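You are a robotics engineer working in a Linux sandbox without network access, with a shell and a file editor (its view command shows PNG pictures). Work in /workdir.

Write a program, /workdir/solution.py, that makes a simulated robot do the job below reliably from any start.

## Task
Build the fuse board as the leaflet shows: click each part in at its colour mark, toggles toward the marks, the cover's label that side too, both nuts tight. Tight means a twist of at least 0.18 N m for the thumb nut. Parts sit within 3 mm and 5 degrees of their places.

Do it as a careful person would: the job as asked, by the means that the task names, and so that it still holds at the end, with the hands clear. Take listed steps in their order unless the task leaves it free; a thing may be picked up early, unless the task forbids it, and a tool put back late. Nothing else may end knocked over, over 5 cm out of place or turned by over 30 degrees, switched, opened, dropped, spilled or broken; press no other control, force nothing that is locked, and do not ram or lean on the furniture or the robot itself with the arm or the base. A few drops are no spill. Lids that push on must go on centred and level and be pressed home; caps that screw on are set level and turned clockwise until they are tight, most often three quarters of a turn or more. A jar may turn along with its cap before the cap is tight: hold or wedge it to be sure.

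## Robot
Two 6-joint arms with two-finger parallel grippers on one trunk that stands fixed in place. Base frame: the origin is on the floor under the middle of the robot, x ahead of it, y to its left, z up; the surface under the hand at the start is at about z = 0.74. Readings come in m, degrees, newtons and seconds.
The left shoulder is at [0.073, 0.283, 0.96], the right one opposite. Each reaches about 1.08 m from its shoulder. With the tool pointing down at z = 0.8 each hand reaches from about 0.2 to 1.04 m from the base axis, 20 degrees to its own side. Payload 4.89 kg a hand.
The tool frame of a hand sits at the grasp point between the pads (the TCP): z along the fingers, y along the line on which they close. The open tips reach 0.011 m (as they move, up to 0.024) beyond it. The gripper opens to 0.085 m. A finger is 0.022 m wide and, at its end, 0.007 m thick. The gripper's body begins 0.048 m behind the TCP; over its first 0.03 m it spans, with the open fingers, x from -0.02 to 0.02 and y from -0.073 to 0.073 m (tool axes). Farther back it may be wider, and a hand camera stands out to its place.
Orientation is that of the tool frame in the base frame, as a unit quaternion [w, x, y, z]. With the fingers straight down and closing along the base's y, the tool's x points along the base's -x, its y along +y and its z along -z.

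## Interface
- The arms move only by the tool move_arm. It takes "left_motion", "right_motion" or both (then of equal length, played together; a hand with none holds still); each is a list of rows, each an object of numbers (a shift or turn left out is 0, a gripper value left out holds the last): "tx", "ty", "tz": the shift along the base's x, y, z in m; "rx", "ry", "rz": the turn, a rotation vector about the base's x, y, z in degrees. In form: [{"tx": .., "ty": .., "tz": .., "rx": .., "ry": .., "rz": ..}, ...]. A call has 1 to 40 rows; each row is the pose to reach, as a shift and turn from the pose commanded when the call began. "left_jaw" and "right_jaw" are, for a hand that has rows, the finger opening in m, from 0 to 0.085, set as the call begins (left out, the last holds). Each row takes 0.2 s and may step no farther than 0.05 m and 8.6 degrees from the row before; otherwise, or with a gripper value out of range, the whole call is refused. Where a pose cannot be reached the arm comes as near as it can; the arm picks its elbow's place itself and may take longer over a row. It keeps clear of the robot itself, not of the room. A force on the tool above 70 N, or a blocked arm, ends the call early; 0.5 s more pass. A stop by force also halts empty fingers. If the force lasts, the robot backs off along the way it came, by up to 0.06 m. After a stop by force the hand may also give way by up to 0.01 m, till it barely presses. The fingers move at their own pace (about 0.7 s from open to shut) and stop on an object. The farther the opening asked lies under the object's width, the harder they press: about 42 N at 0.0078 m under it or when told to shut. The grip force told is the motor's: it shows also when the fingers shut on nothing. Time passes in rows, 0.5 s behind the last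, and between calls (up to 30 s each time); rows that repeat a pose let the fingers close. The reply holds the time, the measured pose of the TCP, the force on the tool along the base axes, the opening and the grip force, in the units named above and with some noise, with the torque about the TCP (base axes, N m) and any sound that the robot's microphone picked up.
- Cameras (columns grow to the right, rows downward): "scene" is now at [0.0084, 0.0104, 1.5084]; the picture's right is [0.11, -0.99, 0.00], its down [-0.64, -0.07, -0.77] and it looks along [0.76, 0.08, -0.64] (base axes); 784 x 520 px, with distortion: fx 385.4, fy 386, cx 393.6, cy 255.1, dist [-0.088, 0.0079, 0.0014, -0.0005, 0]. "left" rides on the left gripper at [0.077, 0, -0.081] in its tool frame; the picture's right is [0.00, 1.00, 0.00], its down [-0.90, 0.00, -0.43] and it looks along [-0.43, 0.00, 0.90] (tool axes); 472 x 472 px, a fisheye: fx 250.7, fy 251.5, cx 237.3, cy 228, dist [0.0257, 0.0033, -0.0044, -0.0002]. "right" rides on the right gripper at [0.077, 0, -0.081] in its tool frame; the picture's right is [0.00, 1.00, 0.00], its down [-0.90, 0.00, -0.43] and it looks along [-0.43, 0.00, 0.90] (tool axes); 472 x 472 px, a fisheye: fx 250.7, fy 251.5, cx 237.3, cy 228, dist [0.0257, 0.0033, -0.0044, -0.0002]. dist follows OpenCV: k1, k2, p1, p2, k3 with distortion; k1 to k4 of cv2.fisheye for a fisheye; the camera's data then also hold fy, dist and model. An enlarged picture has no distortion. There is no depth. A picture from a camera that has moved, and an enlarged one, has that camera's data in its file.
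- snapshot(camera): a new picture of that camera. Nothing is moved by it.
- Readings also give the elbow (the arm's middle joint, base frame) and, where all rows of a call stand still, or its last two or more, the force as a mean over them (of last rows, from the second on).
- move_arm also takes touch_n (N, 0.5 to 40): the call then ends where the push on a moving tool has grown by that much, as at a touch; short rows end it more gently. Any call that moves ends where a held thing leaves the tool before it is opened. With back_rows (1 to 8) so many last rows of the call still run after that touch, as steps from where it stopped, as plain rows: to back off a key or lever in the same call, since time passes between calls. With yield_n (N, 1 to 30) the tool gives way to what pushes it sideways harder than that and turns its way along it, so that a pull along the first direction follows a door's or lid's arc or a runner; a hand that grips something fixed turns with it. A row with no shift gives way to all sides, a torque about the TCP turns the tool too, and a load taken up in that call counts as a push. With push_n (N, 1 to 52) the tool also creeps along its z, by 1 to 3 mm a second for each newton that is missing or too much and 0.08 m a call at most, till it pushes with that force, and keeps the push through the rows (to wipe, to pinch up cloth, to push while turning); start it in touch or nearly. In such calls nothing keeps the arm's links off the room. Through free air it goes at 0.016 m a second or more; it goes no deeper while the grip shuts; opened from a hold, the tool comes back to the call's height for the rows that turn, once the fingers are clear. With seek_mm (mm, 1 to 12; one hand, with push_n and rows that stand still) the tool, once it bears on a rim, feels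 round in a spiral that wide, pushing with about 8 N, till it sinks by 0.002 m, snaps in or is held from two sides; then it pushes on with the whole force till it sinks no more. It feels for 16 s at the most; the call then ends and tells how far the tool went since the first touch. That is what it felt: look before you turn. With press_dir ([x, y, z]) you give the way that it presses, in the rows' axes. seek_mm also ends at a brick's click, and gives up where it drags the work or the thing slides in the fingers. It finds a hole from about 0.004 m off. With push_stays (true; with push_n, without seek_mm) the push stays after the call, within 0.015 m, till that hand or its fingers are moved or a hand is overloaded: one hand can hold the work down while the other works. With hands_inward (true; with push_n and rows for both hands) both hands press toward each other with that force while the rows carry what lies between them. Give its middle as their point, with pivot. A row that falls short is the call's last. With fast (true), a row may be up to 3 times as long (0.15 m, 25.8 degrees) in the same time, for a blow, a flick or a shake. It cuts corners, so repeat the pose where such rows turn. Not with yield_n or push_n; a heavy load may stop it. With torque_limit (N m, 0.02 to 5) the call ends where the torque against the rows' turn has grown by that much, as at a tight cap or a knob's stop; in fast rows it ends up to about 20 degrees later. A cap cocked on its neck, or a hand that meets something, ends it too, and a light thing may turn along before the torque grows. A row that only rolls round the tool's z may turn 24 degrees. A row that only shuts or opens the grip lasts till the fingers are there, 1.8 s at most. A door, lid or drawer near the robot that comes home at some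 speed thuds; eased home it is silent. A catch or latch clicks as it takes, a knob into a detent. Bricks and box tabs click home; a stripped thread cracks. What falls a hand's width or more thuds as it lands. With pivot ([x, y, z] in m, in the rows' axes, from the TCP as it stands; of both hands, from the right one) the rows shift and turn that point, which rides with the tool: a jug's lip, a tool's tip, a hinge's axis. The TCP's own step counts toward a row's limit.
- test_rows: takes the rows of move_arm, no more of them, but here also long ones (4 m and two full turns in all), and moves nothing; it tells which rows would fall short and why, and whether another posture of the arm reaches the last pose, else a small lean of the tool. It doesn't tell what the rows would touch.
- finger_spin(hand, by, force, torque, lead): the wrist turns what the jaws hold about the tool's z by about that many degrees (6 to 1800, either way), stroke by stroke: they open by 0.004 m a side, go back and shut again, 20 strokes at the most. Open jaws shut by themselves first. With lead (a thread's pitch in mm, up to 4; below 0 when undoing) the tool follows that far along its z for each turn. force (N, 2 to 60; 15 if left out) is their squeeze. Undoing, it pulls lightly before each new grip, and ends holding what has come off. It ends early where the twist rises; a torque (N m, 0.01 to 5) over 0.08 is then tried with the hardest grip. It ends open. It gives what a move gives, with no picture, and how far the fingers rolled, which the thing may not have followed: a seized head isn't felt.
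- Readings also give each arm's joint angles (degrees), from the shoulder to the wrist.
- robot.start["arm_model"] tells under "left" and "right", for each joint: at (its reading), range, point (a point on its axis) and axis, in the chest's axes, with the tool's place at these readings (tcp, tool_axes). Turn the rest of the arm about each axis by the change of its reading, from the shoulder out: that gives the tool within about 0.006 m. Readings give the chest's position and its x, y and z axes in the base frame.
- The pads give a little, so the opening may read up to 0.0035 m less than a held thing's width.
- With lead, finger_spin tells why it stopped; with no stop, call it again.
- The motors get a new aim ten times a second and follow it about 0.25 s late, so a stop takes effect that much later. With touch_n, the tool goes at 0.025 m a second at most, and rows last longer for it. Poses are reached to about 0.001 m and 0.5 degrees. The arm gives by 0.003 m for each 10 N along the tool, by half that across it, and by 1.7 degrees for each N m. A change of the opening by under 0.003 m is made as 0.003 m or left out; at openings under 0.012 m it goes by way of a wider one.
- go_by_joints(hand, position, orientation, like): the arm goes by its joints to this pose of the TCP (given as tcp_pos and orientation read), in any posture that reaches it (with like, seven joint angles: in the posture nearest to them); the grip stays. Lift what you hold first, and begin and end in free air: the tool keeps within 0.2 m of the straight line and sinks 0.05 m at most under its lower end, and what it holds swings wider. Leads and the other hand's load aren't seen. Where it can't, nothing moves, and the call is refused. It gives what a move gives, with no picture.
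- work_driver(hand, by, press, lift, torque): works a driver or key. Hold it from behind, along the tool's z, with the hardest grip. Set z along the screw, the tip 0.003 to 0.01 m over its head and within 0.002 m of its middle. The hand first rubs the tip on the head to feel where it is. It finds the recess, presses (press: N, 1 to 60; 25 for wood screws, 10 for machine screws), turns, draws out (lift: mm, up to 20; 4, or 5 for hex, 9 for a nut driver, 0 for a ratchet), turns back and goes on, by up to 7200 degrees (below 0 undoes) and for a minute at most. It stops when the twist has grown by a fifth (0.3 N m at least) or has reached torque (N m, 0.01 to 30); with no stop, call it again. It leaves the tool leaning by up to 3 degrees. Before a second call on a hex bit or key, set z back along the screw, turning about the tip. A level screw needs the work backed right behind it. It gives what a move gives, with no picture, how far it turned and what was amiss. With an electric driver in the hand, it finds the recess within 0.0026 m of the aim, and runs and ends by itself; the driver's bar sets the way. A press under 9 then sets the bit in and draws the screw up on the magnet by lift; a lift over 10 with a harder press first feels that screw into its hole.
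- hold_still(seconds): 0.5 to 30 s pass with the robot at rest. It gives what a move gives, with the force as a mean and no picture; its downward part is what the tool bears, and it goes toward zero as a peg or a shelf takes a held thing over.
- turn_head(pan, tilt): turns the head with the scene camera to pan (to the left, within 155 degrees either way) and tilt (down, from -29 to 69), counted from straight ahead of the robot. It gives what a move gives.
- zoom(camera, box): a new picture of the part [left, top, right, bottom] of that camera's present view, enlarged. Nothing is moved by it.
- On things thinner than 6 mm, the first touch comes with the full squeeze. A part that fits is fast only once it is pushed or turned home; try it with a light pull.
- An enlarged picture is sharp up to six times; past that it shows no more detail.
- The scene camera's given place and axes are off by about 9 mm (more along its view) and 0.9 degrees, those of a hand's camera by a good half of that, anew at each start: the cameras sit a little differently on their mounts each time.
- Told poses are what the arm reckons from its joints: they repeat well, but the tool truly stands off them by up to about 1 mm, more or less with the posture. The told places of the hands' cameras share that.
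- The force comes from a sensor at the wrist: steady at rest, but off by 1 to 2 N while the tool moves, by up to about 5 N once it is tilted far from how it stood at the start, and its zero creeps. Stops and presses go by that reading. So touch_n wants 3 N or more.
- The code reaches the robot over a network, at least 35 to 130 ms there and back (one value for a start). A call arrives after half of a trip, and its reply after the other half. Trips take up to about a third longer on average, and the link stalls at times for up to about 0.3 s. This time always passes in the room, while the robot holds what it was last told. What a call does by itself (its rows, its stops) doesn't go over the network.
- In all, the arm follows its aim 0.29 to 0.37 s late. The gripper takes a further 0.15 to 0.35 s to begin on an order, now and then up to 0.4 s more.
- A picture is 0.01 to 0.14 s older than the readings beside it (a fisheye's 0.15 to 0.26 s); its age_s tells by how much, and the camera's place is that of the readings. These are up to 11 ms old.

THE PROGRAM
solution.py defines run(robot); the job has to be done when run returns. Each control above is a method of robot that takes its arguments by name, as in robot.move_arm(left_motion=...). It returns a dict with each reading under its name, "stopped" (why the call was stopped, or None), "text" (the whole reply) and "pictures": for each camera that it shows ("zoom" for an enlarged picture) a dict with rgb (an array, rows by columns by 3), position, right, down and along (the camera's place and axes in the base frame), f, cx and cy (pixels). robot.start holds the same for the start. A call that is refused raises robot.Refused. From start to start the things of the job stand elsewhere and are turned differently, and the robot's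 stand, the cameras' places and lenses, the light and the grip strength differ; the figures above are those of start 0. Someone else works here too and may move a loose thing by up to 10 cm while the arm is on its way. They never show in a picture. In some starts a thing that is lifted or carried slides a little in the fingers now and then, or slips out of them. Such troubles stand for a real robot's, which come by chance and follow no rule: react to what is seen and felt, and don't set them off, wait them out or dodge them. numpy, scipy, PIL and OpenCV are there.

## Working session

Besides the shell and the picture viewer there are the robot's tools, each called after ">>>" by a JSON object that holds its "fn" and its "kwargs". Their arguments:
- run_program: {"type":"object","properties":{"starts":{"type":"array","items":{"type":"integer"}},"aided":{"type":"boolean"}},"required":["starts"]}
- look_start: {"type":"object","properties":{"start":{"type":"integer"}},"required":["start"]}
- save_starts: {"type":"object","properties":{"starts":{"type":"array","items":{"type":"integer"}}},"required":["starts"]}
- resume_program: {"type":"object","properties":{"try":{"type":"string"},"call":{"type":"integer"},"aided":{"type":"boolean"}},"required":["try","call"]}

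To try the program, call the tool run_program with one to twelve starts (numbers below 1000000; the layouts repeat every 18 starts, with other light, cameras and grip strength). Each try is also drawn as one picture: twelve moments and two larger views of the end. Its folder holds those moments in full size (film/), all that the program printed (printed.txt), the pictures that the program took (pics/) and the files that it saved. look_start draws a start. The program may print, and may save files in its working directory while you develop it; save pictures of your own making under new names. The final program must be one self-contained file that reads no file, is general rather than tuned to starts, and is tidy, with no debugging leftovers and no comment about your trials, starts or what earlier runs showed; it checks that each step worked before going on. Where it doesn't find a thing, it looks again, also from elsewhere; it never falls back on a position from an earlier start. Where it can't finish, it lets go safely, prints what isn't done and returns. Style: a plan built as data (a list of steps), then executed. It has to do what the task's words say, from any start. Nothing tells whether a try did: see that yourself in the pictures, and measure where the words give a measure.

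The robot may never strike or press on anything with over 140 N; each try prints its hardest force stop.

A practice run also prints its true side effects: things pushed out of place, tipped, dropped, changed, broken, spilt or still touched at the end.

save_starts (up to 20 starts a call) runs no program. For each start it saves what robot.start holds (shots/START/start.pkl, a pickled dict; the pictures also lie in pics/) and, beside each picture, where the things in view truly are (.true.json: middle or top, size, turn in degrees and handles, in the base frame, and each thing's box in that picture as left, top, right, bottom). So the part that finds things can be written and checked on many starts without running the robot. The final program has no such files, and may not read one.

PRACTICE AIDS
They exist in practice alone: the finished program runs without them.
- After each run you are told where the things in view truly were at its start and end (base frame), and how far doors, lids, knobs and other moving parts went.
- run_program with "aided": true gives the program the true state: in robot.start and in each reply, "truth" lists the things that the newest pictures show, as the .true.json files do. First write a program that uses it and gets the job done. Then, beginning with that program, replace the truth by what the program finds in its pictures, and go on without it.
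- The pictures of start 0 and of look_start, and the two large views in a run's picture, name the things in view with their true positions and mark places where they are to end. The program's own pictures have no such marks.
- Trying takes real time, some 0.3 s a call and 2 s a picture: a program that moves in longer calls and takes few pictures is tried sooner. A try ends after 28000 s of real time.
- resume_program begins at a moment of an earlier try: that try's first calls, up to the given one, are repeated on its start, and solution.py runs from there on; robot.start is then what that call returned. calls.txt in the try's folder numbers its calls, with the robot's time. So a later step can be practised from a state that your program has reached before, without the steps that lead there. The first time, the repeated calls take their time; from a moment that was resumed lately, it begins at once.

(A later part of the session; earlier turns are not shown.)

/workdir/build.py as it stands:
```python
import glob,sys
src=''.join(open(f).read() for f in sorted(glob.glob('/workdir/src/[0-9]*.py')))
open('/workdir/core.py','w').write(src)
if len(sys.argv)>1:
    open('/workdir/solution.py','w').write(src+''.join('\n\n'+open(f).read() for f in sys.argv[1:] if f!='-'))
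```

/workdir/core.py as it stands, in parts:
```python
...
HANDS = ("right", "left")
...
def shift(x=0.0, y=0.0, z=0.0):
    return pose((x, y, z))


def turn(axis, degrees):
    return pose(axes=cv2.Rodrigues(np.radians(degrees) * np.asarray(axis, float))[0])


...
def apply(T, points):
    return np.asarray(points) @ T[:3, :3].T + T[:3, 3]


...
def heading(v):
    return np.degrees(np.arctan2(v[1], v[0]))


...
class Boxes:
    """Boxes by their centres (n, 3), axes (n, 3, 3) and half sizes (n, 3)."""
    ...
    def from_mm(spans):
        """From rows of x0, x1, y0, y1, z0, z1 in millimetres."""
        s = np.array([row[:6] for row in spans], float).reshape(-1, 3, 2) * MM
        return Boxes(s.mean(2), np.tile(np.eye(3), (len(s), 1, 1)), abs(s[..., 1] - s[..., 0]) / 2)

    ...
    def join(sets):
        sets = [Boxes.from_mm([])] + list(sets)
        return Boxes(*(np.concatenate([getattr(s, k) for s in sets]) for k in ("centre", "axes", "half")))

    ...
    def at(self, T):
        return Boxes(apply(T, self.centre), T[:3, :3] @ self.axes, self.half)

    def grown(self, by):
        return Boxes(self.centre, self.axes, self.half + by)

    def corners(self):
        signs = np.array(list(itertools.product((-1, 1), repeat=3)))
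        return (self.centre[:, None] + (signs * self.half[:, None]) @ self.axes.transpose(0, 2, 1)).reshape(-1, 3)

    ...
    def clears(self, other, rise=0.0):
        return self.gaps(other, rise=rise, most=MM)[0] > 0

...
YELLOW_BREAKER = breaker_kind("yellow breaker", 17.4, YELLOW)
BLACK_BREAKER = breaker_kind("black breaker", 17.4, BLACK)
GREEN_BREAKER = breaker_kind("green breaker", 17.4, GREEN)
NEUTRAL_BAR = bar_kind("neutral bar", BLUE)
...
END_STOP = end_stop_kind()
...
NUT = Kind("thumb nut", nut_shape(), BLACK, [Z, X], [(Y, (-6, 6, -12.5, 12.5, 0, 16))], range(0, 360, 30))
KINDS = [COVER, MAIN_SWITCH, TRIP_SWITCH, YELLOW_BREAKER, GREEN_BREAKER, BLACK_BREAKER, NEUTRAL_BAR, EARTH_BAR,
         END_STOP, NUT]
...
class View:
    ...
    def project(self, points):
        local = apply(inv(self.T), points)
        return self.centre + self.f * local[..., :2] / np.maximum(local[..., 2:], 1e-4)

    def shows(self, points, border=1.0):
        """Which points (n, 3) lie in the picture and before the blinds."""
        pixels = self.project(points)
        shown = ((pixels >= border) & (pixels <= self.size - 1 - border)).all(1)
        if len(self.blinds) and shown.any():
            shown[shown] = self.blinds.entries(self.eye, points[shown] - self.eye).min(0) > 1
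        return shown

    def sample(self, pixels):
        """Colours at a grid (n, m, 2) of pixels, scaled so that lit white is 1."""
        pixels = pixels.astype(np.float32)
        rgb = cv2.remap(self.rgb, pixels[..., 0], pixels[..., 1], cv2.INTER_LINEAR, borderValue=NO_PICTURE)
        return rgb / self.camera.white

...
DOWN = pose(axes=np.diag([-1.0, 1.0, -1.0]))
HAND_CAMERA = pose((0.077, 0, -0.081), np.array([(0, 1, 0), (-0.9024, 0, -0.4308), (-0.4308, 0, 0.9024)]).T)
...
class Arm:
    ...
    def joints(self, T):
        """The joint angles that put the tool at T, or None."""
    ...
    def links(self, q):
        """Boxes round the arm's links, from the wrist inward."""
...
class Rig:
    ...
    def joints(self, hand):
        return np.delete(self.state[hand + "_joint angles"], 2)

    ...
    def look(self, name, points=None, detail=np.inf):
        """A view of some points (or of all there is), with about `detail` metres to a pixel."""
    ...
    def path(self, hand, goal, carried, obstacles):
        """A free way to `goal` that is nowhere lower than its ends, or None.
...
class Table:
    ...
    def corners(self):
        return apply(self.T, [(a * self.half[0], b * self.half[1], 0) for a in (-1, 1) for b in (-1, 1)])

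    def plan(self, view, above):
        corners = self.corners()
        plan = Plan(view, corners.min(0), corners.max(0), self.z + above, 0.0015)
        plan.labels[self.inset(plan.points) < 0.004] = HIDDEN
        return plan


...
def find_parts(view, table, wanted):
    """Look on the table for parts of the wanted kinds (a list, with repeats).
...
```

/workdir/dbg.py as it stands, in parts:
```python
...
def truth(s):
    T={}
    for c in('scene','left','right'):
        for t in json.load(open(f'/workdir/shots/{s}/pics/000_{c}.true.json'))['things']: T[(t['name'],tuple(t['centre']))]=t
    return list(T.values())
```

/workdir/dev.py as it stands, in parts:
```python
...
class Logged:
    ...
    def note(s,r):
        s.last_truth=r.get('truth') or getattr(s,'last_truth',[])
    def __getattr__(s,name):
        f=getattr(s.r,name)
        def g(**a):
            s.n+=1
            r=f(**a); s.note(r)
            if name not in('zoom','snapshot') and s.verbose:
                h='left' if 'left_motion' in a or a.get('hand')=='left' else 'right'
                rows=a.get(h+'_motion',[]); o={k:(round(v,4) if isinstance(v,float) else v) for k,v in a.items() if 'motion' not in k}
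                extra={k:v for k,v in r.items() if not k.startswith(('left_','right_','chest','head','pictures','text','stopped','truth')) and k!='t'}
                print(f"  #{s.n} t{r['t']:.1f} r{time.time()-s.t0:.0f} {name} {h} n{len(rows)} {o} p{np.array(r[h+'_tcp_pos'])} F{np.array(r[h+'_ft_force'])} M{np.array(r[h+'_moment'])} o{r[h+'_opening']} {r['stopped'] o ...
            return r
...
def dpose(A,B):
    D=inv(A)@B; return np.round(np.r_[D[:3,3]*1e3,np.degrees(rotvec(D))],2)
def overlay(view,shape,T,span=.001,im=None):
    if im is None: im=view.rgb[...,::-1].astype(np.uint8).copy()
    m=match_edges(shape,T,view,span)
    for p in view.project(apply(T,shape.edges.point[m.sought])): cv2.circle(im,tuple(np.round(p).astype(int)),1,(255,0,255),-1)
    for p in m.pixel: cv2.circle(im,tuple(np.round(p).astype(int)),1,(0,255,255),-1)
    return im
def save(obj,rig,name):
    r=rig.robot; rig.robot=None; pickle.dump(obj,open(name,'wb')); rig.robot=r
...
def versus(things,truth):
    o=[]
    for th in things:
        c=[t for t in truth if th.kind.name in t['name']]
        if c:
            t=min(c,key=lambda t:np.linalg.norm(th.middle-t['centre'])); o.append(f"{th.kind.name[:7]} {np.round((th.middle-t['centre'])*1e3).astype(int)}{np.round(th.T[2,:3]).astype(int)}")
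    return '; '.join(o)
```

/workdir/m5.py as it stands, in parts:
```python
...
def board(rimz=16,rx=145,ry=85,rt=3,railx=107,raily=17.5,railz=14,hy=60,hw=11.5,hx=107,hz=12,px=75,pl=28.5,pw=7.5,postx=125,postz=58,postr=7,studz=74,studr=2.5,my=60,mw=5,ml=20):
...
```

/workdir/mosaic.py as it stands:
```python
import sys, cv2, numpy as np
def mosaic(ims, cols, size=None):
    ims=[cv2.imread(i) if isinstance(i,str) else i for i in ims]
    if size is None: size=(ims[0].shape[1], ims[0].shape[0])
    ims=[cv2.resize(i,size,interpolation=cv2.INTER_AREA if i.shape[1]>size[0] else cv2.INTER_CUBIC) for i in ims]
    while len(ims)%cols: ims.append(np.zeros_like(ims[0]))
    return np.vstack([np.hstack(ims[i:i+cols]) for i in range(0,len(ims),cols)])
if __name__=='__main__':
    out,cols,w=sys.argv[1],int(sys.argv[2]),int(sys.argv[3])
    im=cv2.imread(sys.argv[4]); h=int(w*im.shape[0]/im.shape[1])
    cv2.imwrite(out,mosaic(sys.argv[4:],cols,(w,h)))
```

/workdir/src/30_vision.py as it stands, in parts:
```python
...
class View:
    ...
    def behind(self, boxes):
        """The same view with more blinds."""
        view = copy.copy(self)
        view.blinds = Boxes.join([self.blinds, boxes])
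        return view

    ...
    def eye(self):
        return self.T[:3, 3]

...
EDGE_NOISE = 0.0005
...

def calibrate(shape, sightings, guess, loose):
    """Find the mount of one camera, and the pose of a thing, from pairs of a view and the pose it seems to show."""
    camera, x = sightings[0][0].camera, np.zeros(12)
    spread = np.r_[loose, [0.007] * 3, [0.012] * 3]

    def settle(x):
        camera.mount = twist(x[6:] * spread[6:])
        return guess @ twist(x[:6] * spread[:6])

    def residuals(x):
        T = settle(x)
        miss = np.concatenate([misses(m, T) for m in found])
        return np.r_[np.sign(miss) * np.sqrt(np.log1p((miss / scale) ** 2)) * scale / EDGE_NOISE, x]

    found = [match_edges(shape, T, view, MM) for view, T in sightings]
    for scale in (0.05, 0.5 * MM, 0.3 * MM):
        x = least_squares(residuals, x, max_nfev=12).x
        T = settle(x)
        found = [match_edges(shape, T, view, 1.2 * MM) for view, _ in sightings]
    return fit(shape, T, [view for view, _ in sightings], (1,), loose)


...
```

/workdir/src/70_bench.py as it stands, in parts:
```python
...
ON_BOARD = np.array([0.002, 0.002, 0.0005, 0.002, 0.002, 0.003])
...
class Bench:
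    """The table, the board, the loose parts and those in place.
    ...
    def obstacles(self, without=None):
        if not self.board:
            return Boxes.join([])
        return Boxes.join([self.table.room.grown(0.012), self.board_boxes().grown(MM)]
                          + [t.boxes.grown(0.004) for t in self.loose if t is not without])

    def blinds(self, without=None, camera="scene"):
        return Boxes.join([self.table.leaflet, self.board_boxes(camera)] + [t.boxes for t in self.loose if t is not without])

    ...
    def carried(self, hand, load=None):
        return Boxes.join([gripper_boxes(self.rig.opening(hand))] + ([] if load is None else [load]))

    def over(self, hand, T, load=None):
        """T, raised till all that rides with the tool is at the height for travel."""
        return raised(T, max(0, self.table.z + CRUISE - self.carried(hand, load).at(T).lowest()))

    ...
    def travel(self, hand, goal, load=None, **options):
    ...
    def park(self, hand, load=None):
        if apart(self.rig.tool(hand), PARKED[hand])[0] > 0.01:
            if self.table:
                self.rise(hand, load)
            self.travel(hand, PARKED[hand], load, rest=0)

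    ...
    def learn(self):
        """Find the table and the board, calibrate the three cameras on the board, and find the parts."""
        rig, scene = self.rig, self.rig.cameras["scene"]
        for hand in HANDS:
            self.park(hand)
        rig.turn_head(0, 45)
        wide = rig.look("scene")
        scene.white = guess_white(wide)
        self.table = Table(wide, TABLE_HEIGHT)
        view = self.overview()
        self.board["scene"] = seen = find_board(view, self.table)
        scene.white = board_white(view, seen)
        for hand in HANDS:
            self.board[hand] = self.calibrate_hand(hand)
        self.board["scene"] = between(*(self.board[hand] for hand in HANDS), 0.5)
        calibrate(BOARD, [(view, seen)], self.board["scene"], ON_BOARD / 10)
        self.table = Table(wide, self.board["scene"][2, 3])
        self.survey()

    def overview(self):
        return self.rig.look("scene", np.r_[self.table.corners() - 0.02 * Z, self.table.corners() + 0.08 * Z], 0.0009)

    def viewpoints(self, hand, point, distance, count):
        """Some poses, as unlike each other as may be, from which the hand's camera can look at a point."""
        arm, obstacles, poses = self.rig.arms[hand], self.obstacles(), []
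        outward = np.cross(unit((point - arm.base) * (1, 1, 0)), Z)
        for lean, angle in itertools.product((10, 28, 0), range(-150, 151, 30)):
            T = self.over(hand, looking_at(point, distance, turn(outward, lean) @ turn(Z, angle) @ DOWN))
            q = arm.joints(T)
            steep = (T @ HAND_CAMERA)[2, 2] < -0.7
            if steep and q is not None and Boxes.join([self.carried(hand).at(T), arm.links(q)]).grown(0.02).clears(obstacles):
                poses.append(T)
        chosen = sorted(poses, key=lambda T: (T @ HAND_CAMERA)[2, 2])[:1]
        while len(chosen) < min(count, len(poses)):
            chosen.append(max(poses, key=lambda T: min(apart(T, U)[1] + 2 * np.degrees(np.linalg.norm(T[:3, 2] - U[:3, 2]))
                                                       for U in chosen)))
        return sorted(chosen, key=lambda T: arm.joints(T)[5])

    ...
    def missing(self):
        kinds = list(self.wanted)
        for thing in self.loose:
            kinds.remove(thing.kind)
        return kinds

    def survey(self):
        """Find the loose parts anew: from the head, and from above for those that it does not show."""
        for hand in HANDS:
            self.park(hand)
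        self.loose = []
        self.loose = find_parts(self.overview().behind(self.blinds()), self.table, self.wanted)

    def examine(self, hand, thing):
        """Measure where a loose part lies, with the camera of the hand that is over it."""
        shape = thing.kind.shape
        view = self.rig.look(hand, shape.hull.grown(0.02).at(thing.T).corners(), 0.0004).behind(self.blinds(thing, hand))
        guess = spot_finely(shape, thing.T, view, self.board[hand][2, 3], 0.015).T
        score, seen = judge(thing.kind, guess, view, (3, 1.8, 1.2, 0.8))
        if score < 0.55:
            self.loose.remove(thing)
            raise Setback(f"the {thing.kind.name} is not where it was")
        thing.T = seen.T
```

```bash
cd /workdir && python3 - <<'EOF'
s=open('src/30_vision.py').read()
s=s.replace('def calibrate(shape, sightings, guess, loose):','def calibrate(shape, sightings, guess, loose, noise=EDGE_NOISE):')
s=s.replace("np.sqrt(np.log1p((miss / scale) ** 2)) * scale / EDGE_NOISE, x]","np.sqrt(np.log1p((miss / scale) ** 2)) * scale / noise, x]")
open('src/30_vision.py','w').write(s)
s=open('src/70_bench.py').read()
s=s.replace('''self.board["scene"], ON_BOARD / 10)''','''self.board["scene"], ON_BOARD / 10, noise=0.006)''')
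i=s.index('    def survey(self):'); j=s.index('    def examine(')
s=s[:i]+'''    def survey(self):
        """Find the loose parts anew, from ever more places till all are found."""
        self.loose = []
        for view in self.survey_views():
            self.loose += find_parts(view.behind(self.blinds()), self.table, self.missing())
            if not self.missing():
                return

    def survey_views(self):
        """Views of the table from above, then from the head, then from above once more and closer."""
        for height, places in ((0.42, [(-0.08, y, 0) for y in (-0.15, -0.42, 0.12, 0.38)]),
                               (0.3, [(x, y, a) for y in (-0.55, -0.3, -0.1, 0.1, 0.3, 0.55) for x, a in ((-0.22, 90), (0.02, -90))])):
            for x, y, angle in places:
                hand, point = HANDS[y > 0], apply(self.table.T, (x, y, 0))
                for lean in (0, 15, 30):
                    axes = turn(Y, -lean) @ turn(Z, angle) @ DOWN
                    T = shift(*(point + (height - 0.08) * -axes[:3, 2] - 0.077 * axes[:3, 0])) @ axes
                    if self.can_be_at(hand, T):
                        self.travel(hand, T)
                        reach = Boxes.from_mm([(-650, 650, -650, 650, 0, 0)]).corners() * height
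                        yield self.rig.look(hand, point + reach, 0.0008)
                        break
            for hand in HANDS:
                self.park(hand)
            yield self.overview()

'''+s[j:]
s=s.replace('''        arm, obstacles, poses = self.rig.arms[hand], self.obstacles(), []
''','''        arm, poses = self.rig.arms[hand], []
''')
s=s.replace('''            q = arm.joints(T)
            steep = (T @ HAND_CAMERA)[2, 2] < -0.7
            if steep and q is not None and Boxes.join([self.carried(hand).at(T), arm.links(q)]).grown(0.02).clears(obstacles):
''','''            if (T @ HAND_CAMERA)[2, 2] < -0.7 and self.can_be_at(hand, T):
''')
s=s.replace('''    def over(self, hand, T, load=None):''','''    def can_be_at(self, hand, T):
        arm = self.rig.arms[hand]
        q = arm.joints(T)
        return q is not None and Boxes.join([self.carried(hand).at(T), arm.links(q)]).grown(0.01).clears(self.obstacles())

    def over(self, hand, T, load=None):''')
open('src/70_bench.py','w').write(s)
s=open('dev.py').read()
s=s.replace("'stopped','truth')) and k!='t'}","'stopped','truth','left joints','right joints')) and k!='t'}")
s=s.replace("s.last_truth=r.get('truth') or getattr(s,'last_truth',[])","""s.last_truth=r.get('truth') or getattr(s,'last_truth',[])
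        for t in r.get('truth') or []: s.truth[t['name'],tuple(t['centre'])]=t""")
s+='''
def shrink(v):
    v=copy.copy(v); v.rgb=v.rgb.astype(np.float16); return v
def grow(v):
    v.rgb=v.rgb.astype(np.float32); return v
def hush(): print(('.'*0+' '*150+'\\n')*20)
'''
open('dev.py','w').write(s)
EOF
cat > solution.py <<'EOF'
import sys; sys.path.insert(0,'/workdir')
from dev import *
ALL=KINDS+[YELLOW_BREAKER,GREEN_BREAKER,BLACK_BREAKER,NEUTRAL_BAR,END_STOP,NUT]
def run(robot):
    robot=Logged(robot); rig=Rig(robot); b=Bench(rig,ALL)
    oc=core.calibrate; views=[]
    def cal(shape,s,g,l,**k):
        f=oc(shape,s,g,l,**k); c=s[0][0].camera
        print('calib',len(s),round(f.support,2),f.count,f.T[:3,3],round(heading(f.T[:,0]),2),f.T[2,:2],'mount',dpose(np.eye(4),c.mount))
        return f
    core.calibrate=cal
    ofb=core.find_board
    def fb(v,t):
        try: return ofb(v,t)
        except Setback: cv2.imwrite(f'noboard{robot.n}.png',v.rgb[...,::-1]); print('no board'); raise
    core.find_board=fb
    def sv():
        for v in itertools.islice(b.survey_views(),5): views.append(shrink(v))
    b.survey=sv
    b.learn(); del b.survey
    print('calls',robot.n); b.truth=list(robot.truth.values())
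    save((b,views),rig,'bench.pkl'); hush()
EOF
python3 build.py
```

```text
(no output)
```

>>> {"fn": "run_program", "kwargs": {"starts": [0,10,5,17,8,13], "aided": true}}

```text
start 0: the program ran to its end; ended at 72 s after 87 calls; force stops 0; side effects: none; picture: runs/008_start0/film.png
truly, at the start (base frame, m): fuse board cover middle [0.817, 0.399, 0.769], turned -103.0 degrees; main switch middle [0.925, -0.013, 0.758], turned -56.0 degrees; trip switch middle [0.885, -0.409, 0.758], turned 57.0 degrees; yellow breaker middle [0.919, -0.131, 0.749], turned -169.0 degrees; black breaker middle [0.703, -0.459, 0.749], turned -164.0 degrees; black breaker middle [0.55, -0.288, 0.749], turned -144.0 degrees; yellow breaker middle [0.687, -0.257, 0.749], turned -144.0 degrees; green breaker middle [1.028, -0.231, 0.749], turned 89.0 degrees; green breaker middle [0.618, -0.084, 0.749], turned -138.0 degrees; end stop middle [0.586, -0.165, 0.745], turned 130.0 degrees; thumb nut middle [0.599, 0.352, 0.748], turned -37.0 degrees; end stop middle [0.586, 0.055, 0.745], turned 107.0 degrees; thumb nut middle [0.582, 0.151, 0.748], turned 35.0 degrees; neutral bar middle [0.912, 0.134, 0.747], turned 145.0 degrees; neutral bar middle [0.73, -0.157, 0.747], turned -134.0 degrees; earth bar middle [0.661, 0.25, 0.747], turned -107.0 degrees
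truly, at the end (base frame, m): fuse board cover middle [0.817, 0.399, 0.769], turned -103.0 degrees; main switch middle [0.925, -0.013, 0.758], turned -56.0 degrees; trip switch middle [0.885, -0.409, 0.758], turned 57.0 degrees; yellow breaker middle [0.919, -0.131, 0.749], turned -169.0 degrees; black breaker middle [0.703, -0.459, 0.749], turned -164.0 degrees; black breaker middle [0.55, -0.288, 0.749], turned -144.0 degrees; yellow breaker middle [0.687, -0.257, 0.749], turned -144.0 degrees; green breaker middle [1.028, -0.231, 0.749], turned 89.0 degrees; green breaker middle [0.618, -0.084, 0.749], turned -138.0 degrees; end stop middle [0.586, -0.165, 0.745], turned 130.0 degrees; thumb nut middle [0.599, 0.352, 0.748], turned -37.0 degrees; end stop middle [0.586, 0.055, 0.745], turned 107.0 degrees; thumb nut middle [0.582, 0.151, 0.748], turned 35.0 degrees; neutral bar middle [0.912, 0.134, 0.747], turned 145.0 degrees; neutral bar middle [0.73, -0.157, 0.747], turned -134.0 degrees; earth bar middle [0.661, 0.25, 0.747], turned -107.0 degrees

start 10: the program ran to its end; ended at 76 s after 90 calls; force stops 0; side effects: none; picture: runs/008_start10/film.png
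truly, at the start (base frame, m): fuse board cover middle [0.631, 0.269, 0.769], turned -104.0 degrees; main switch middle [0.719, -0.313, 0.758], turned 157.0 degrees; trip switch middle [0.597, -0.475, 0.758], turned 132.0 degrees; yellow breaker middle [0.666, -0.505, 0.749], turned -170.0 degrees; black breaker middle [0.743, -0.604, 0.749], turned 77.0 degrees; black breaker middle [0.809, -0.499, 0.749], turned 14.0 degrees; yellow breaker middle [0.577, -0.299, 0.775], turned 106.0 degrees; green breaker middle [0.473, -0.558, 0.749], turned -107.0 degrees; green breaker middle [0.482, -0.408, 0.749], turned -145.0 degrees; end stop middle [0.458, -0.1, 0.745], turned 73.0 degrees; thumb nut middle [0.471, 0.114, 0.748], turned 180.0 degrees; end stop middle [0.405, -0.423, 0.745], turned 164.0 degrees; thumb nut middle [0.45, -0.031, 0.748], turned -1.0 degrees; neutral bar middle [0.487, -0.25, 0.747], turned 108.0 degrees; neutral bar middle [0.483, 0.048, 0.747], turned 31.0 degrees; earth bar middle [0.417, -0.263, 0.747], turned 176.0 degrees
truly, at the end (base frame, m): fuse board cover middle [0.631, 0.269, 0.769], turned -104.0 degrees; main switch middle [0.719, -0.313, 0.758], turned 157.0 degrees; trip switch middle [0.597, -0.475, 0.758], turned 132.0 degrees; yellow breaker middle [0.666, -0.505, 0.749], turned -170.0 degrees; black breaker middle [0.743, -0.604, 0.749], turned 77.0 degrees; black breaker middle [0.809, -0.499, 0.749], turned 14.0 degrees; yellow breaker middle [0.577, -0.299, 0.775], turned 106.0 degrees; green breaker middle [0.473, -0.558, 0.749], turned -107.0 degrees; green breaker middle [0.482, -0.408, 0.749], turned -145.0 degrees; end stop middle [0.458, -0.1, 0.745], turned 73.0 degrees; thumb nut middle [0.471, 0.114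, 0.748], turned 180.0 degrees; end stop middle [0.405, -0.423, 0.745], turned 164.0 degrees; thumb nut middle [0.45, -0.031, 0.748], turned -1.0 degrees; neutral bar middle [0.487, -0.25, 0.747], turned 108.0 degrees; neutral bar middle [0.483, 0.048, 0.747], turned 31.0 degrees; earth bar middle [0.417, -0.263, 0.747], turned 176.0 degrees

start 5: the program ran to its end; ended at 72 s after 87 calls; force stops 0; side effects: none; picture: runs/008_start5/film.png
truly, at the start (base frame, m): fuse board cover middle [0.842, 0.262, 0.769], turned -94.0 degrees; main switch middle [0.923, -0.083, 0.758], turned -173.0 degrees; trip switch middle [0.938, -0.521, 0.758], turned -9.0 degrees; yellow breaker middle [0.727, -0.501, 0.749], turned -103.0 degrees; black breaker middle [0.647, -0.251, 0.749], turned -178.0 degrees; black breaker middle [0.927, -0.188, 0.749], turned -44.0 degrees; yellow breaker middle [0.717, -0.365, 0.749], turned -62.0 degrees; green breaker middle [0.855, -0.38, 0.749], turned 126.0 degrees; green breaker middle [0.609, -0.394, 0.749], turned -123.0 degrees; end stop middle [0.827, -0.281, 0.745], turned 53.0 degrees; thumb nut middle [0.687, 0.236, 0.748], turned -112.0 degrees; end stop middle [0.942, -0.287, 0.745], turned -70.0 degrees; thumb nut middle [0.638, 0.061, 0.748], turned 56.0 degrees; neutral bar middle [0.614, -0.146, 0.747], turned 162.0 degrees; neutral bar middle [0.531, 0.071, 0.747], turned -139.0 degrees; earth bar middle [0.601, -0.035, 0.747], turned 57.0 degrees
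truly, at the end (base frame, m): fuse board cover middle [0.842, 0.262, 0.769], turned -94.0 degrees; main switch middle [0.923, -0.083, 0.758], turned -173.0 degrees; trip switch middle [0.938, -0.521, 0.758], turned -9.0 degrees; yellow breaker middle [0.727, -0.501, 0.749], turned -103.0 degrees; black breaker middle [0.647, -0.251, 0.749], turned -178.0 degrees; black breaker middle [0.927, -0.188, 0.749], turned -44.0 degrees; yellow breaker middle [0.717, -0.365, 0.749], turned -62.0 degrees; green breaker middle [0.855, -0.38, 0.749], turned 126.0 degrees; green breaker middle [0.609, -0.394, 0.749], turned -123.0 degrees; end stop middle [0.827, -0.281, 0.745], turned 53.0 degrees; thumb nut middle [0.687, 0.236, 0.748], turned -112.0 degrees; end stop middle [0.942, -0.287, 0.745], turned -70.0 degrees; thumb nut middle [0.638, 0.061, 0.748], turned 56.0 degrees; neutral bar middle [0.614, -0.146, 0.747], turned 162.0 degrees; neutral bar middle [0.531, 0.071, 0.747], turned -139.0 degrees; earth bar middle [0.601, -0.035, 0.747], turned 57.0 degrees

start 17: the program ran to its end; ended at 75 s after 87 calls; force stops 0; side effects: none; picture: runs/008_start17/film.png
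truly, at the start (base frame, m): fuse board cover middle [0.819, 0.276, 0.769], turned -88.0 degrees; main switch middle [0.601, -0.268, 0.758], turned 113.0 degrees; trip switch middle [0.649, -0.432, 0.758], turned 26.0 degrees; yellow breaker middle [0.889, -0.208, 0.749], turned 179.0 degrees; black breaker middle [0.613, -0.353, 0.749], turned 99.0 degrees; black breaker middle [0.643, -0.534, 0.749], turned 116.0 degrees; yellow breaker middle [0.803, -0.283, 0.749], turned -33.0 degrees; green breaker middle [0.741, -0.363, 0.749], turned -111.0 degrees; green breaker middle [0.927, -0.362, 0.749], turned -63.0 degrees; end stop middle [0.753, -0.561, 0.745], turned 39.0 degrees; thumb nut middle [0.671, 0.131, 0.748], turned -95.0 degrees; end stop middle [0.899, -0.456, 0.745], turned -170.0 degrees; thumb nut middle [0.592, 0.021, 0.748], turned 137.0 degrees; neutral bar middle [0.587, 0.31, 0.747], turned -38.0 degrees; neutral bar middle [0.592, -0.056, 0.747], turned -114.0 degrees; earth bar middle [0.562, -0.172, 0.747], turned -70.0 degrees
truly, at the end (base frame, m): fuse board cover middle [0.819, 0.276, 0.769], turned -88.0 degrees; main switch middle [0.601, -0.268, 0.758], turned 113.0 degrees; trip switch middle [0.649, -0.432, 0.758], turned 26.0 degrees; yellow breaker middle [0.889, -0.208, 0.749], turned 179.0 degrees; black breaker middle [0.613, -0.353, 0.749], turned 99.0 degrees; black breaker middle [0.643, -0.534, 0.749], turned 116.0 degrees; yellow breaker middle [0.803, -0.283, 0.749], turned -33.0 degrees; green breaker middle [0.741, -0.363, 0.749], turned -111.0 degrees; green breaker middle [0.927, -0.362, 0.749], turned -63.0 degrees; end stop middle [0.753, -0.561, 0.745], turned 39.0 degrees; thumb nut middle [0.671,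 0.131, 0.748], turned -95.0 degrees; end stop middle [0.899, -0.456, 0.745], turned -170.0 degrees; thumb nut middle [0.592, 0.021, 0.748], turned 137.0 degrees; neutral bar middle [0.587, 0.31, 0.747], turned -38.0 degrees; neutral bar middle [0.592, -0.056, 0.747], turned -114.0 degrees; earth bar middle [0.562, -0.172, 0.747], turned -70.0 degrees

start 8: the program ran to its end; ended at 76 s after 87 calls; force stops 0; side effects: none; picture: runs/008_start8/film.png
truly, at the start (base frame, m): fuse board cover middle [0.792, 0.369, 0.769], turned -82.0 degrees; main switch middle [0.908, -0.027, 0.758], turned -22.0 degrees; trip switch middle [0.933, -0.342, 0.758], turned -167.0 degrees; yellow breaker middle [0.855, -0.304, 0.749], turned 1.0 degrees; black breaker middle [0.777, -0.36, 0.749], turned -155.0 degrees; black breaker middle [0.767, -0.224, 0.749], turned -4.0 degrees; yellow breaker middle [0.595, -0.255, 0.749], turned -94.0 degrees; green breaker middle [0.912, -0.205, 0.749], turned -49.0 degrees; green breaker middle [0.769, -0.478, 0.749], turned 99.0 degrees; end stop middle [0.65, -0.462, 0.745], turned -164.0 degrees; thumb nut middle [0.623, 0.302, 0.748], turned -115.0 degrees; end stop middle [0.578, -0.159, 0.745], turned -77.0 degrees; thumb nut middle [0.651, 0.175, 0.748], turned 152.0 degrees; neutral bar middle [0.585, 0.151, 0.747], turned 137.0 degrees; neutral bar middle [0.579, 0.007, 0.747], turned -9.0 degrees; earth bar middle [0.629, -0.095, 0.747], turned -81.0 degrees
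truly, at the end (base frame, m): fuse board cover middle [0.792, 0.369, 0.769], turned -82.0 degrees; main switch middle [0.908, -0.027, 0.758], turned -22.0 degrees; trip switch middle [0.933, -0.342, 0.758], turned -167.0 degrees; yellow breaker middle [0.855, -0.304, 0.749], turned 1.0 degrees; black breaker middle [0.777, -0.36, 0.749], turned -155.0 degrees; black breaker middle [0.767, -0.224, 0.749], turned -4.0 degrees; yellow breaker middle [0.595, -0.255, 0.749], turned -94.0 degrees; green breaker middle [0.912, -0.205, 0.749], turned -49.0 degrees; green breaker middle [0.769, -0.478, 0.749], turned 99.0 degrees; end stop middle [0.65, -0.462, 0.745], turned -164.0 degrees; thumb nut middle [0.623, 0.302, 0.748], turned -115.0 degrees; end stop middle [0.578, -0.159, 0.745], turned -77.0 degrees; thumb nut middle [0.651, 0.175, 0.748], turned 152.0 degrees; neutral bar middle [0.585, 0.151, 0.747], turned 137.0 degrees; neutral bar middle [0.579, 0.007, 0.747], turned -9.0 degrees; earth bar middle [0.629, -0.095, 0.747], turned -81.0 degrees

start 13: the program ran to its end; ended at 74 s after 93 calls; force stops 0; side effects: none; picture: runs/008_start13/film.png
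truly, at the start (base frame, m): fuse board cover middle [0.68, 0.385, 0.769], turned -148.0 degrees; main switch middle [0.903, -0.205, 0.758], turned 4.0 degrees; trip switch middle [0.647, -0.364, 0.758], turned 176.0 degrees; yellow breaker middle [0.903, -0.359, 0.749], turned -127.0 degrees; black breaker middle [0.777, -0.341, 0.749], turned -136.0 degrees; black breaker middle [0.543, -0.325, 0.749], turned -13.0 degrees; yellow breaker middle [0.498, -0.197, 0.749], turned -85.0 degrees; green breaker middle [0.792, -0.449, 0.749], turned 94.0 degrees; green breaker middle [0.721, -0.233, 0.749], turned 103.0 degrees; end stop middle [0.518, 0.017, 0.745], turned 59.0 degrees; thumb nut middle [0.474, 0.293, 0.748], turned 71.0 degrees; end stop middle [0.667, -0.473, 0.745], turned 105.0 degrees; thumb nut middle [0.477, 0.227, 0.748], turned 23.0 degrees; neutral bar middle [0.486, -0.06, 0.747], turned -88.0 degrees; neutral bar middle [0.467, -0.318, 0.747], turned -87.0 degrees; earth bar middle [0.493, 0.152, 0.747], turned 124.0 degrees
truly, at the end (base frame, m): fuse board cover middle [0.68, 0.385, 0.769], turned -148.0 degrees; main switch middle [0.903, -0.205, 0.758], turned 4.0 degrees; trip switch middle [0.647, -0.364, 0.758], turned 176.0 degrees; yellow breaker middle [0.903, -0.359, 0.749], turned -127.0 degrees; black breaker middle [0.777, -0.341, 0.749], turned -136.0 degrees; black breaker middle [0.543, -0.325, 0.749], turned -13.0 degrees; yellow breaker middle [0.498, -0.197, 0.749], turned -85.0 degrees; green breaker middle [0.792, -0.449, 0.749], turned 94.0 degrees; green breaker middle [0.721, -0.233, 0.749], turned 103.0 degrees; end stop middle [0.518, 0.017, 0.745], turned 59.0 degrees; thumb nut middle [0.474, 0.293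, 0.748], turned 71.0 degrees; end stop middle [0.667, -0.473, 0.745], turned 105.0 degrees; thumb nut middle [0.477, 0.227, 0.748], turned 23.0 degrees; neutral bar middle [0.486, -0.06, 0.747], turned -88.0 degrees; neutral bar middle [0.467, -0.318, 0.747], turned -87.0 degrees; earth bar middle [0.493, 0.152, 0.747], turned 124.0 degrees
```

```bash
cd /workdir && cat > t3.py <<'EOF'
from dev import *
from mosaic import mosaic
import sys
for s in map(int,sys.argv[1:]):
    b,views=pickle.load(open(f'runs/008_start{s}/bench.pkl','rb')); views=[grow(v) for v in views]
    b.loose=[]; ims=[]; t0=time.time(); o=[]
    for v in views:
        if not b.missing(): break
        new=find_parts(v.behind(b.blinds()),b.table,b.missing()); b.loose+=new
        im=v.rgb[...,::-1].astype(np.uint8).copy()
        for th in new: overlay(v,th.kind.shape,th.T,.002,im)
        ims.append(im); o.append(len(new))
    print(s,o,'%.0fs'%(time.time()-t0),[k.name for k in b.missing()],versus(b.loose,b.truth))
    cv2.imwrite(f'v/hs{s}.png',mosaic(ims[:4],2,(800,800)))
EOF
grep -h -e calib -e 'no board' runs/008_*/printed.txt | awk 'NR%3==0' ; ls runs/008*/noboard*; python3 t3.py 0 10 5 17 8 13
```

```text
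calib 4 0.98 1661 [0.7704 0.0498 0.7407] -90.15 [-0.0002 -0.0004] mount [-0.98 -4.18 -5.28  0.7  -0.66  0.57]
calib 4 0.98 1597 [0.769  0.0505 0.7397] -89.8 [-0.0001 -0.0028] mount [ 6.66 -0.8  -6.75 -0.06  0.43 -0.35]
no board
calib 5 0.96 2111 [ 0.619  -0.0985  0.7387] -90.66 [-0.0008 -0.0027] mount [-0.96  0.27 -5.26 -0.75 -0.15  0.61]
no board
no board
no board
no board
no board
calib 5 0.97 2008 [ 0.7705 -0.0501  0.739 ] -89.97 [-0.0037 -0.0016] mount [-3.26 -0.35 -0.93  0.6  -0.32  0.32]
no board
no board
runs/008_start0/noboard18.png
runs/008_start0/noboard38.png
runs/008_start0/noboard64.png
runs/008_start0/noboard69.png
runs/008_start10/noboard21.png
runs/008_start10/noboard41.png
runs/008_start10/noboard72.png
runs/008_start13/noboard21.png
runs/008_start13/noboard41.png
runs/008_start13/noboard67.png
runs/008_start13/noboard72.png
runs/008_start17/noboard18.png
runs/008_start17/noboard38.png
runs/008_start17/noboard69.png
runs/008_start5/noboard38.png
runs/008_start5/noboard69.png
runs/008_start8/noboard18.png
runs/008_start8/noboard38.png
runs/008_start8/noboard64.png
runs/008_start8/noboard69.png
0 [11, 0, 2, 1, 2] 22s [] cover [2 0 1][0 0 1]; main sw [2 0 0][1 0 0]; trip sw [0 0 0][1 0 0]; yellow  [1 1 1][1 0 0]; yellow  [0 1 1][1 0 0]; green b [0 0 0][1 0 0]; black b [0 1 0][1 0 0]; black b [0 1 0][1 0 0]; end sto [0 1 0][1 0 0]; end sto [ 1  1 -1][1 0 0]; neutral [ 3 -2  6][ 0  0 -1]; green b [0 0 0][1 0 0]; neutral [-11  -1   6][ 0  0 -1]; earth b [9 5 6][ 0  0 -1]; thumb n [ 0 -1  0][0 0 1]; thumb n [-1 -4  0][0 0 1]
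10 [11, 0, 2, 0, 1] 23s ['thumb nut', 'thumb nut'] main sw [1 1 0][1 0 0]; trip sw [ 2  2 -1][1 0 0]; yellow  [ 2  2 -1][-1  0  0]; yellow  [2 1 0][0 0 1]; green b [ 3  2 -1][1 0 0]; green b [ 2  1 -1][1 0 0]; black b [ 3  1 -1][1 0 0]; black b [ 1  2 -1][1 0 0]; earth b [3 1 0][0 1 0]; end sto [ 1  1 -1][1 0 0]; end sto [ 2  1 -1][1 0 0]; cover [3 3 0][0 0 1]; neutral [-4  5 -1][0 1 0]; neutral [0 1 0][0 1 0]
5 [12, 0, 2, 0, 2] 24s [] cover [ 2 10  1][0 0 1]; main sw [2 2 0][1 0 0]; trip sw [ 2  0 -1][-1  0  0]; yellow  [ 0  1 -1][1 0 0]; yellow  [1 1 0][1 0 0]; green b [ 0  1 -1][1 0 0]; green b [1 1 0][1 0 0]; black b [1 2 0][1 0 0]; black b [1 1 0][1 0 0]; end sto [1 1 0][1 0 0]; end sto [ 2  1 -1][1 0 0]; neutral [ 5 -5  6][ 0  0 -1]; neutral [ 1  1 -1][0 1 0]; earth b [1 0 0][0 1 0]; thumb n [-1  1  0][0 0 1]; thumb n [-1  2  0][0 0 1]
17 [11, 0, 2, 0, 1] 24s ['neutral bar', 'thumb nut'] main sw [ 0  1 -1][1 0 0]; trip sw [ 0  0 -1][1 0 0]; yellow  [0 0 0][1 0 0]; yellow  [ 1  0 -1][1 0 0]; green b [ 0  0 -1][1 0 0]; green b [0 2 0][1 0 0]; black b [ 0  2 -1][1 0 0]; black b [ 0  1 -1][1 0 0]; end sto [ 0  1 -1][1 0 0]; end sto [-1  1 -1][1 0 0]; cover [ 1 11  1][0 0 1]; earth b [ 0 -2  0][0 1 0]; neutral [-1 -2 -1][0 1 0]; thumb n [ 0 -1 -1][0 0 1]
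8 [10, 0, 2, 2, 0] 18s ['thumb nut', 'thumb nut'] main sw [ 2  1 -1][-1  0  0]; trip sw [ 2 -1 -1][1 0 0]; yellow  [ 2  0 -1][1 0 0]; yellow  [ 2  0 -1][-1  0  0]; green b [1 0 0][1 0 0]; green b [ 2  0 -1][1 0 0]; black b [ 2  0 -1][1 0 0]; black b [1 0 0][1 0 0]; end sto [ 1  0 -1][1 0 0]; end sto [ 2  0 -1][1 0 0]; earth b [-1 -1 -1][0 1 0]; cover [-3 -1 -2][0 0 1]; neutral [-1  0 -1][0 1 0]; neutral [-1  0 -1][0 1 0]
13 [11, 0, 2, 1, 2] 23s [] main sw [2 0 0][1 0 0]; trip sw [ 0  0 -1][1 0 0]; yellow  [ 2 -2 -1][-1  0  0]; yellow  [ 1  1 -1][1 0 0]; green b [0 0 0][1 0 0]; green b [0 1 0][1 0 0]; black b [ 1  1 -1][1 0 0]; black b [ 1 -1 -1][1 0 0]; end sto [ 1  1 -1][1 0 0]; end sto [ 0  1 -1][1 0 0]; neutral [ 1  1 -1][0 1 0]; neutral [-2  4 -1][0 1 0]; earth b [0 0 6][ 0  0 -1]; cover [-8 -2 -1][0 0 1]; thumb n [-5 -1 -1][0 0 1]; thumb n [-6 -1 -1][0 0 1]
```

View /workdir/v/hs17.png

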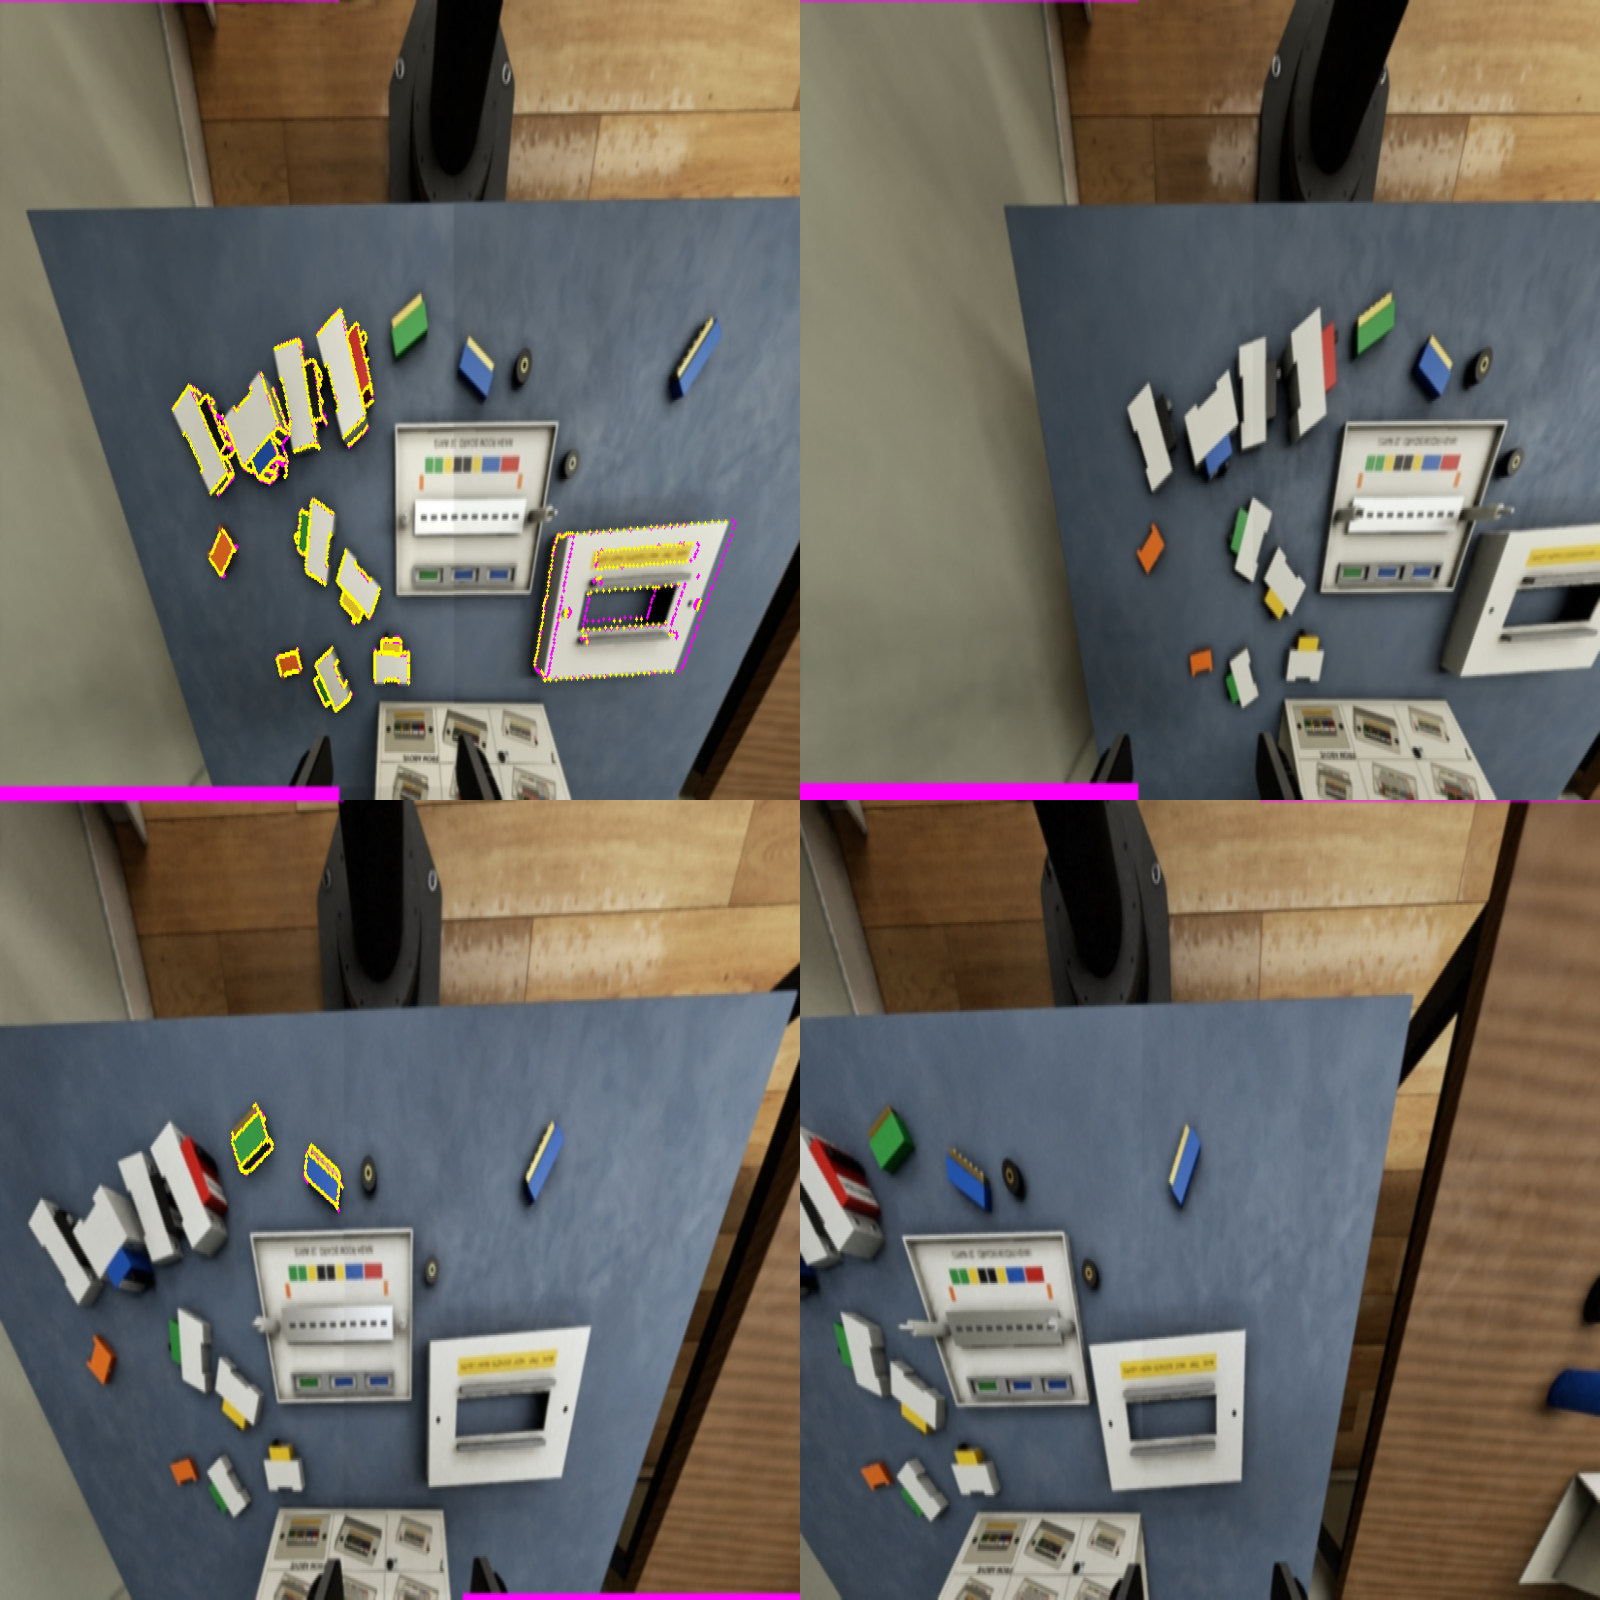

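```bash
cd /workdir && cat > t4.py <<'EOF'
from dev import *
import matplotlib; matplotlib.use('Agg')
EOF
python3 -c "import matplotlib" ; cat > t4.py <<'EOF'
from dev import *
from mosaic import mosaic
rows=[];ims=[]
for s in (0,10,5,17,8,13):
    b,views=pickle.load(open(f'runs/008_start{s}/bench.pkl','rb')); views=[grow(v) for v in views]
    for vi in (0,2):
        v=views[vi]
        def hsv(p,r=0.002):
            g=np.array(p)+np.stack(np.meshgrid(np.linspace(-r,r,5),np.linspace(-r,r,5),[0]),3)[:,:,0]
            c=np.median(v.sample(v.project(g)).reshape(-1,3),0).astype(np.float32)
            return cv2.cvtColor(c[None,None],cv2.COLOR_RGB2HSV)[0,0]
        pl=b.table.plan(v,0); rgb=v.sample(v.project(pl.points)); h=cv2.cvtColor(rgb.astype(np.float32),cv2.COLOR_RGB2HSV)[pl.labels==TABLE]
        o=f"{s} v{vi} table H{np.percentile(h[:,0],[2,50,98]).round()} S{np.percentile(h[:,1],[2,50,98]).round(2)} V{np.percentile(h[:,2],[2,50,98]).round(2)} C{np.percentile(h[:,2]*h[:,1],[2,50,98]).round(2)}"
        for t in b.truth:
            p=np.array(t['centre'])
            if 'neutral' in t['name'] and v.shows(p[None])[0]: c=hsv(p+[0,0,.007]); o+=f" | bar {c[0]:.0f} {c[1]:.2f} {c[2]:.2f}"
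            if 'nut' in t['name'] and v.shows(p[None])[0]: c=hsv(p+[0.009,0,.008],.001); o+=f" | nut {c[0]:.0f} {c[1]:.2f} {c[2]:.2f}"
        print(o)
EOF
python3 t4.py; python3 mosaic.py v/a.png 4 400 runs/008_start0/noboard*.png
```

```text
0 v0 table H[214. 217. 221.] S[0.18 0.24 0.28] V[0.28 0.48 0.73] C[0.07 0.12 0.15] | nut 11 0.06 0.53 | nut 15 0.06 0.45 | bar 220 0.74 0.80 | bar 220 0.74 0.78
0 v2 table H[215. 218. 222.] S[0.19 0.25 0.29] V[0.34 0.55 0.82] C[0.08 0.14 0.18] | nut 354 0.04 0.51 | nut 5 0.06 0.40 | bar 220 0.77 0.83 | bar 220 0.78 0.78
10 v0 table H[215. 218. 221.] S[0.26 0.32 0.37] V[0.25 0.52 0.69] C[0.08 0.16 0.2 ] | nut 243 0.05 0.30 | nut 352 0.04 0.24 | bar 222 0.68 0.94 | bar 221 0.65 0.91
10 v2 table H[216. 218. 220.] S[0.25 0.33 0.38] V[0.27 0.51 0.74] C[0.08 0.17 0.22] | nut 239 0.07 0.28 | nut 236 0.10 0.22 | bar 221 0.81 0.84 | bar 222 0.62 0.92
5 v0 table H[213. 218. 222.] S[0.21 0.25 0.3 ] V[0.19 0.36 0.61] C[0.05 0.09 0.14] | nut 4 0.05 0.36 | nut 17 0.06 0.29 | bar 222 0.66 0.78 | bar 222 0.68 0.77
5 v2 table H[215. 220. 224.] S[0.22 0.28 0.32] V[0.28 0.46 0.73] C[0.07 0.14 0.2 ] | nut 37 0.15 0.26 | nut 37 0.12 0.27 | bar 222 0.80 0.84 | bar 222 0.69 0.93
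17 v0 table H[210. 214. 216.] S[0.22 0.28 0.33] V[0.23 0.46 0.66] C[0.06 0.13 0.17] | nut 67 0.04 0.40 | nut 49 0.06 0.30 | bar 219 0.56 0.88 | bar 220 0.59 0.83
17 v2 table H[214. 217. 219.] S[0.23 0.29 0.34] V[0.3  0.51 0.77] C[0.08 0.15 0.2 ] | nut 321 0.01 0.34 | nut 52 0.02 0.27 | bar 221 0.60 0.99 | bar 221 0.71 0.94
8 v0 table H[206. 211. 216.] S[0.17 0.22 0.26] V[0.28 0.49 0.68] C[0.06 0.11 0.14] | nut 24 0.07 0.51 | nut 34 0.07 0.46 | bar 217 0.48 0.89 | bar 217 0.52 0.87
8 v2 table H[211. 214. 218.] S[0.19 0.24 0.27] V[0.33 0.54 0.76] C[0.07 0.13 0.16] | nut 23 0.05 0.45 | nut 31 0.07 0.37 | bar 218 0.54 0.97 | bar 218 0.65 0.93
13 v0 table H[208. 213. 216.] S[0.2  0.26 0.3 ] V[0.24 0.46 0.71] C[0.06 0.12 0.17] | nut 39 0.10 0.32 | nut 43 0.14 0.32 | bar 220 0.65 0.86 | bar 219 0.78 0.75
13 v2 table H[212. 216. 219.] S[0.21 0.26 0.31] V[0.29 0.52 0.81] C[0.07 0.14 0.19] | nut 26 0.05 0.30 | nut 15 0.05 0.28 | bar 219 0.74 0.89 | bar 219 0.79 0.82Traceback (most recent call last):
  File "<string>", line 1, in <module>
    import matplotlib
ModuleNotFoundError: No module named 'matplotlib'
```

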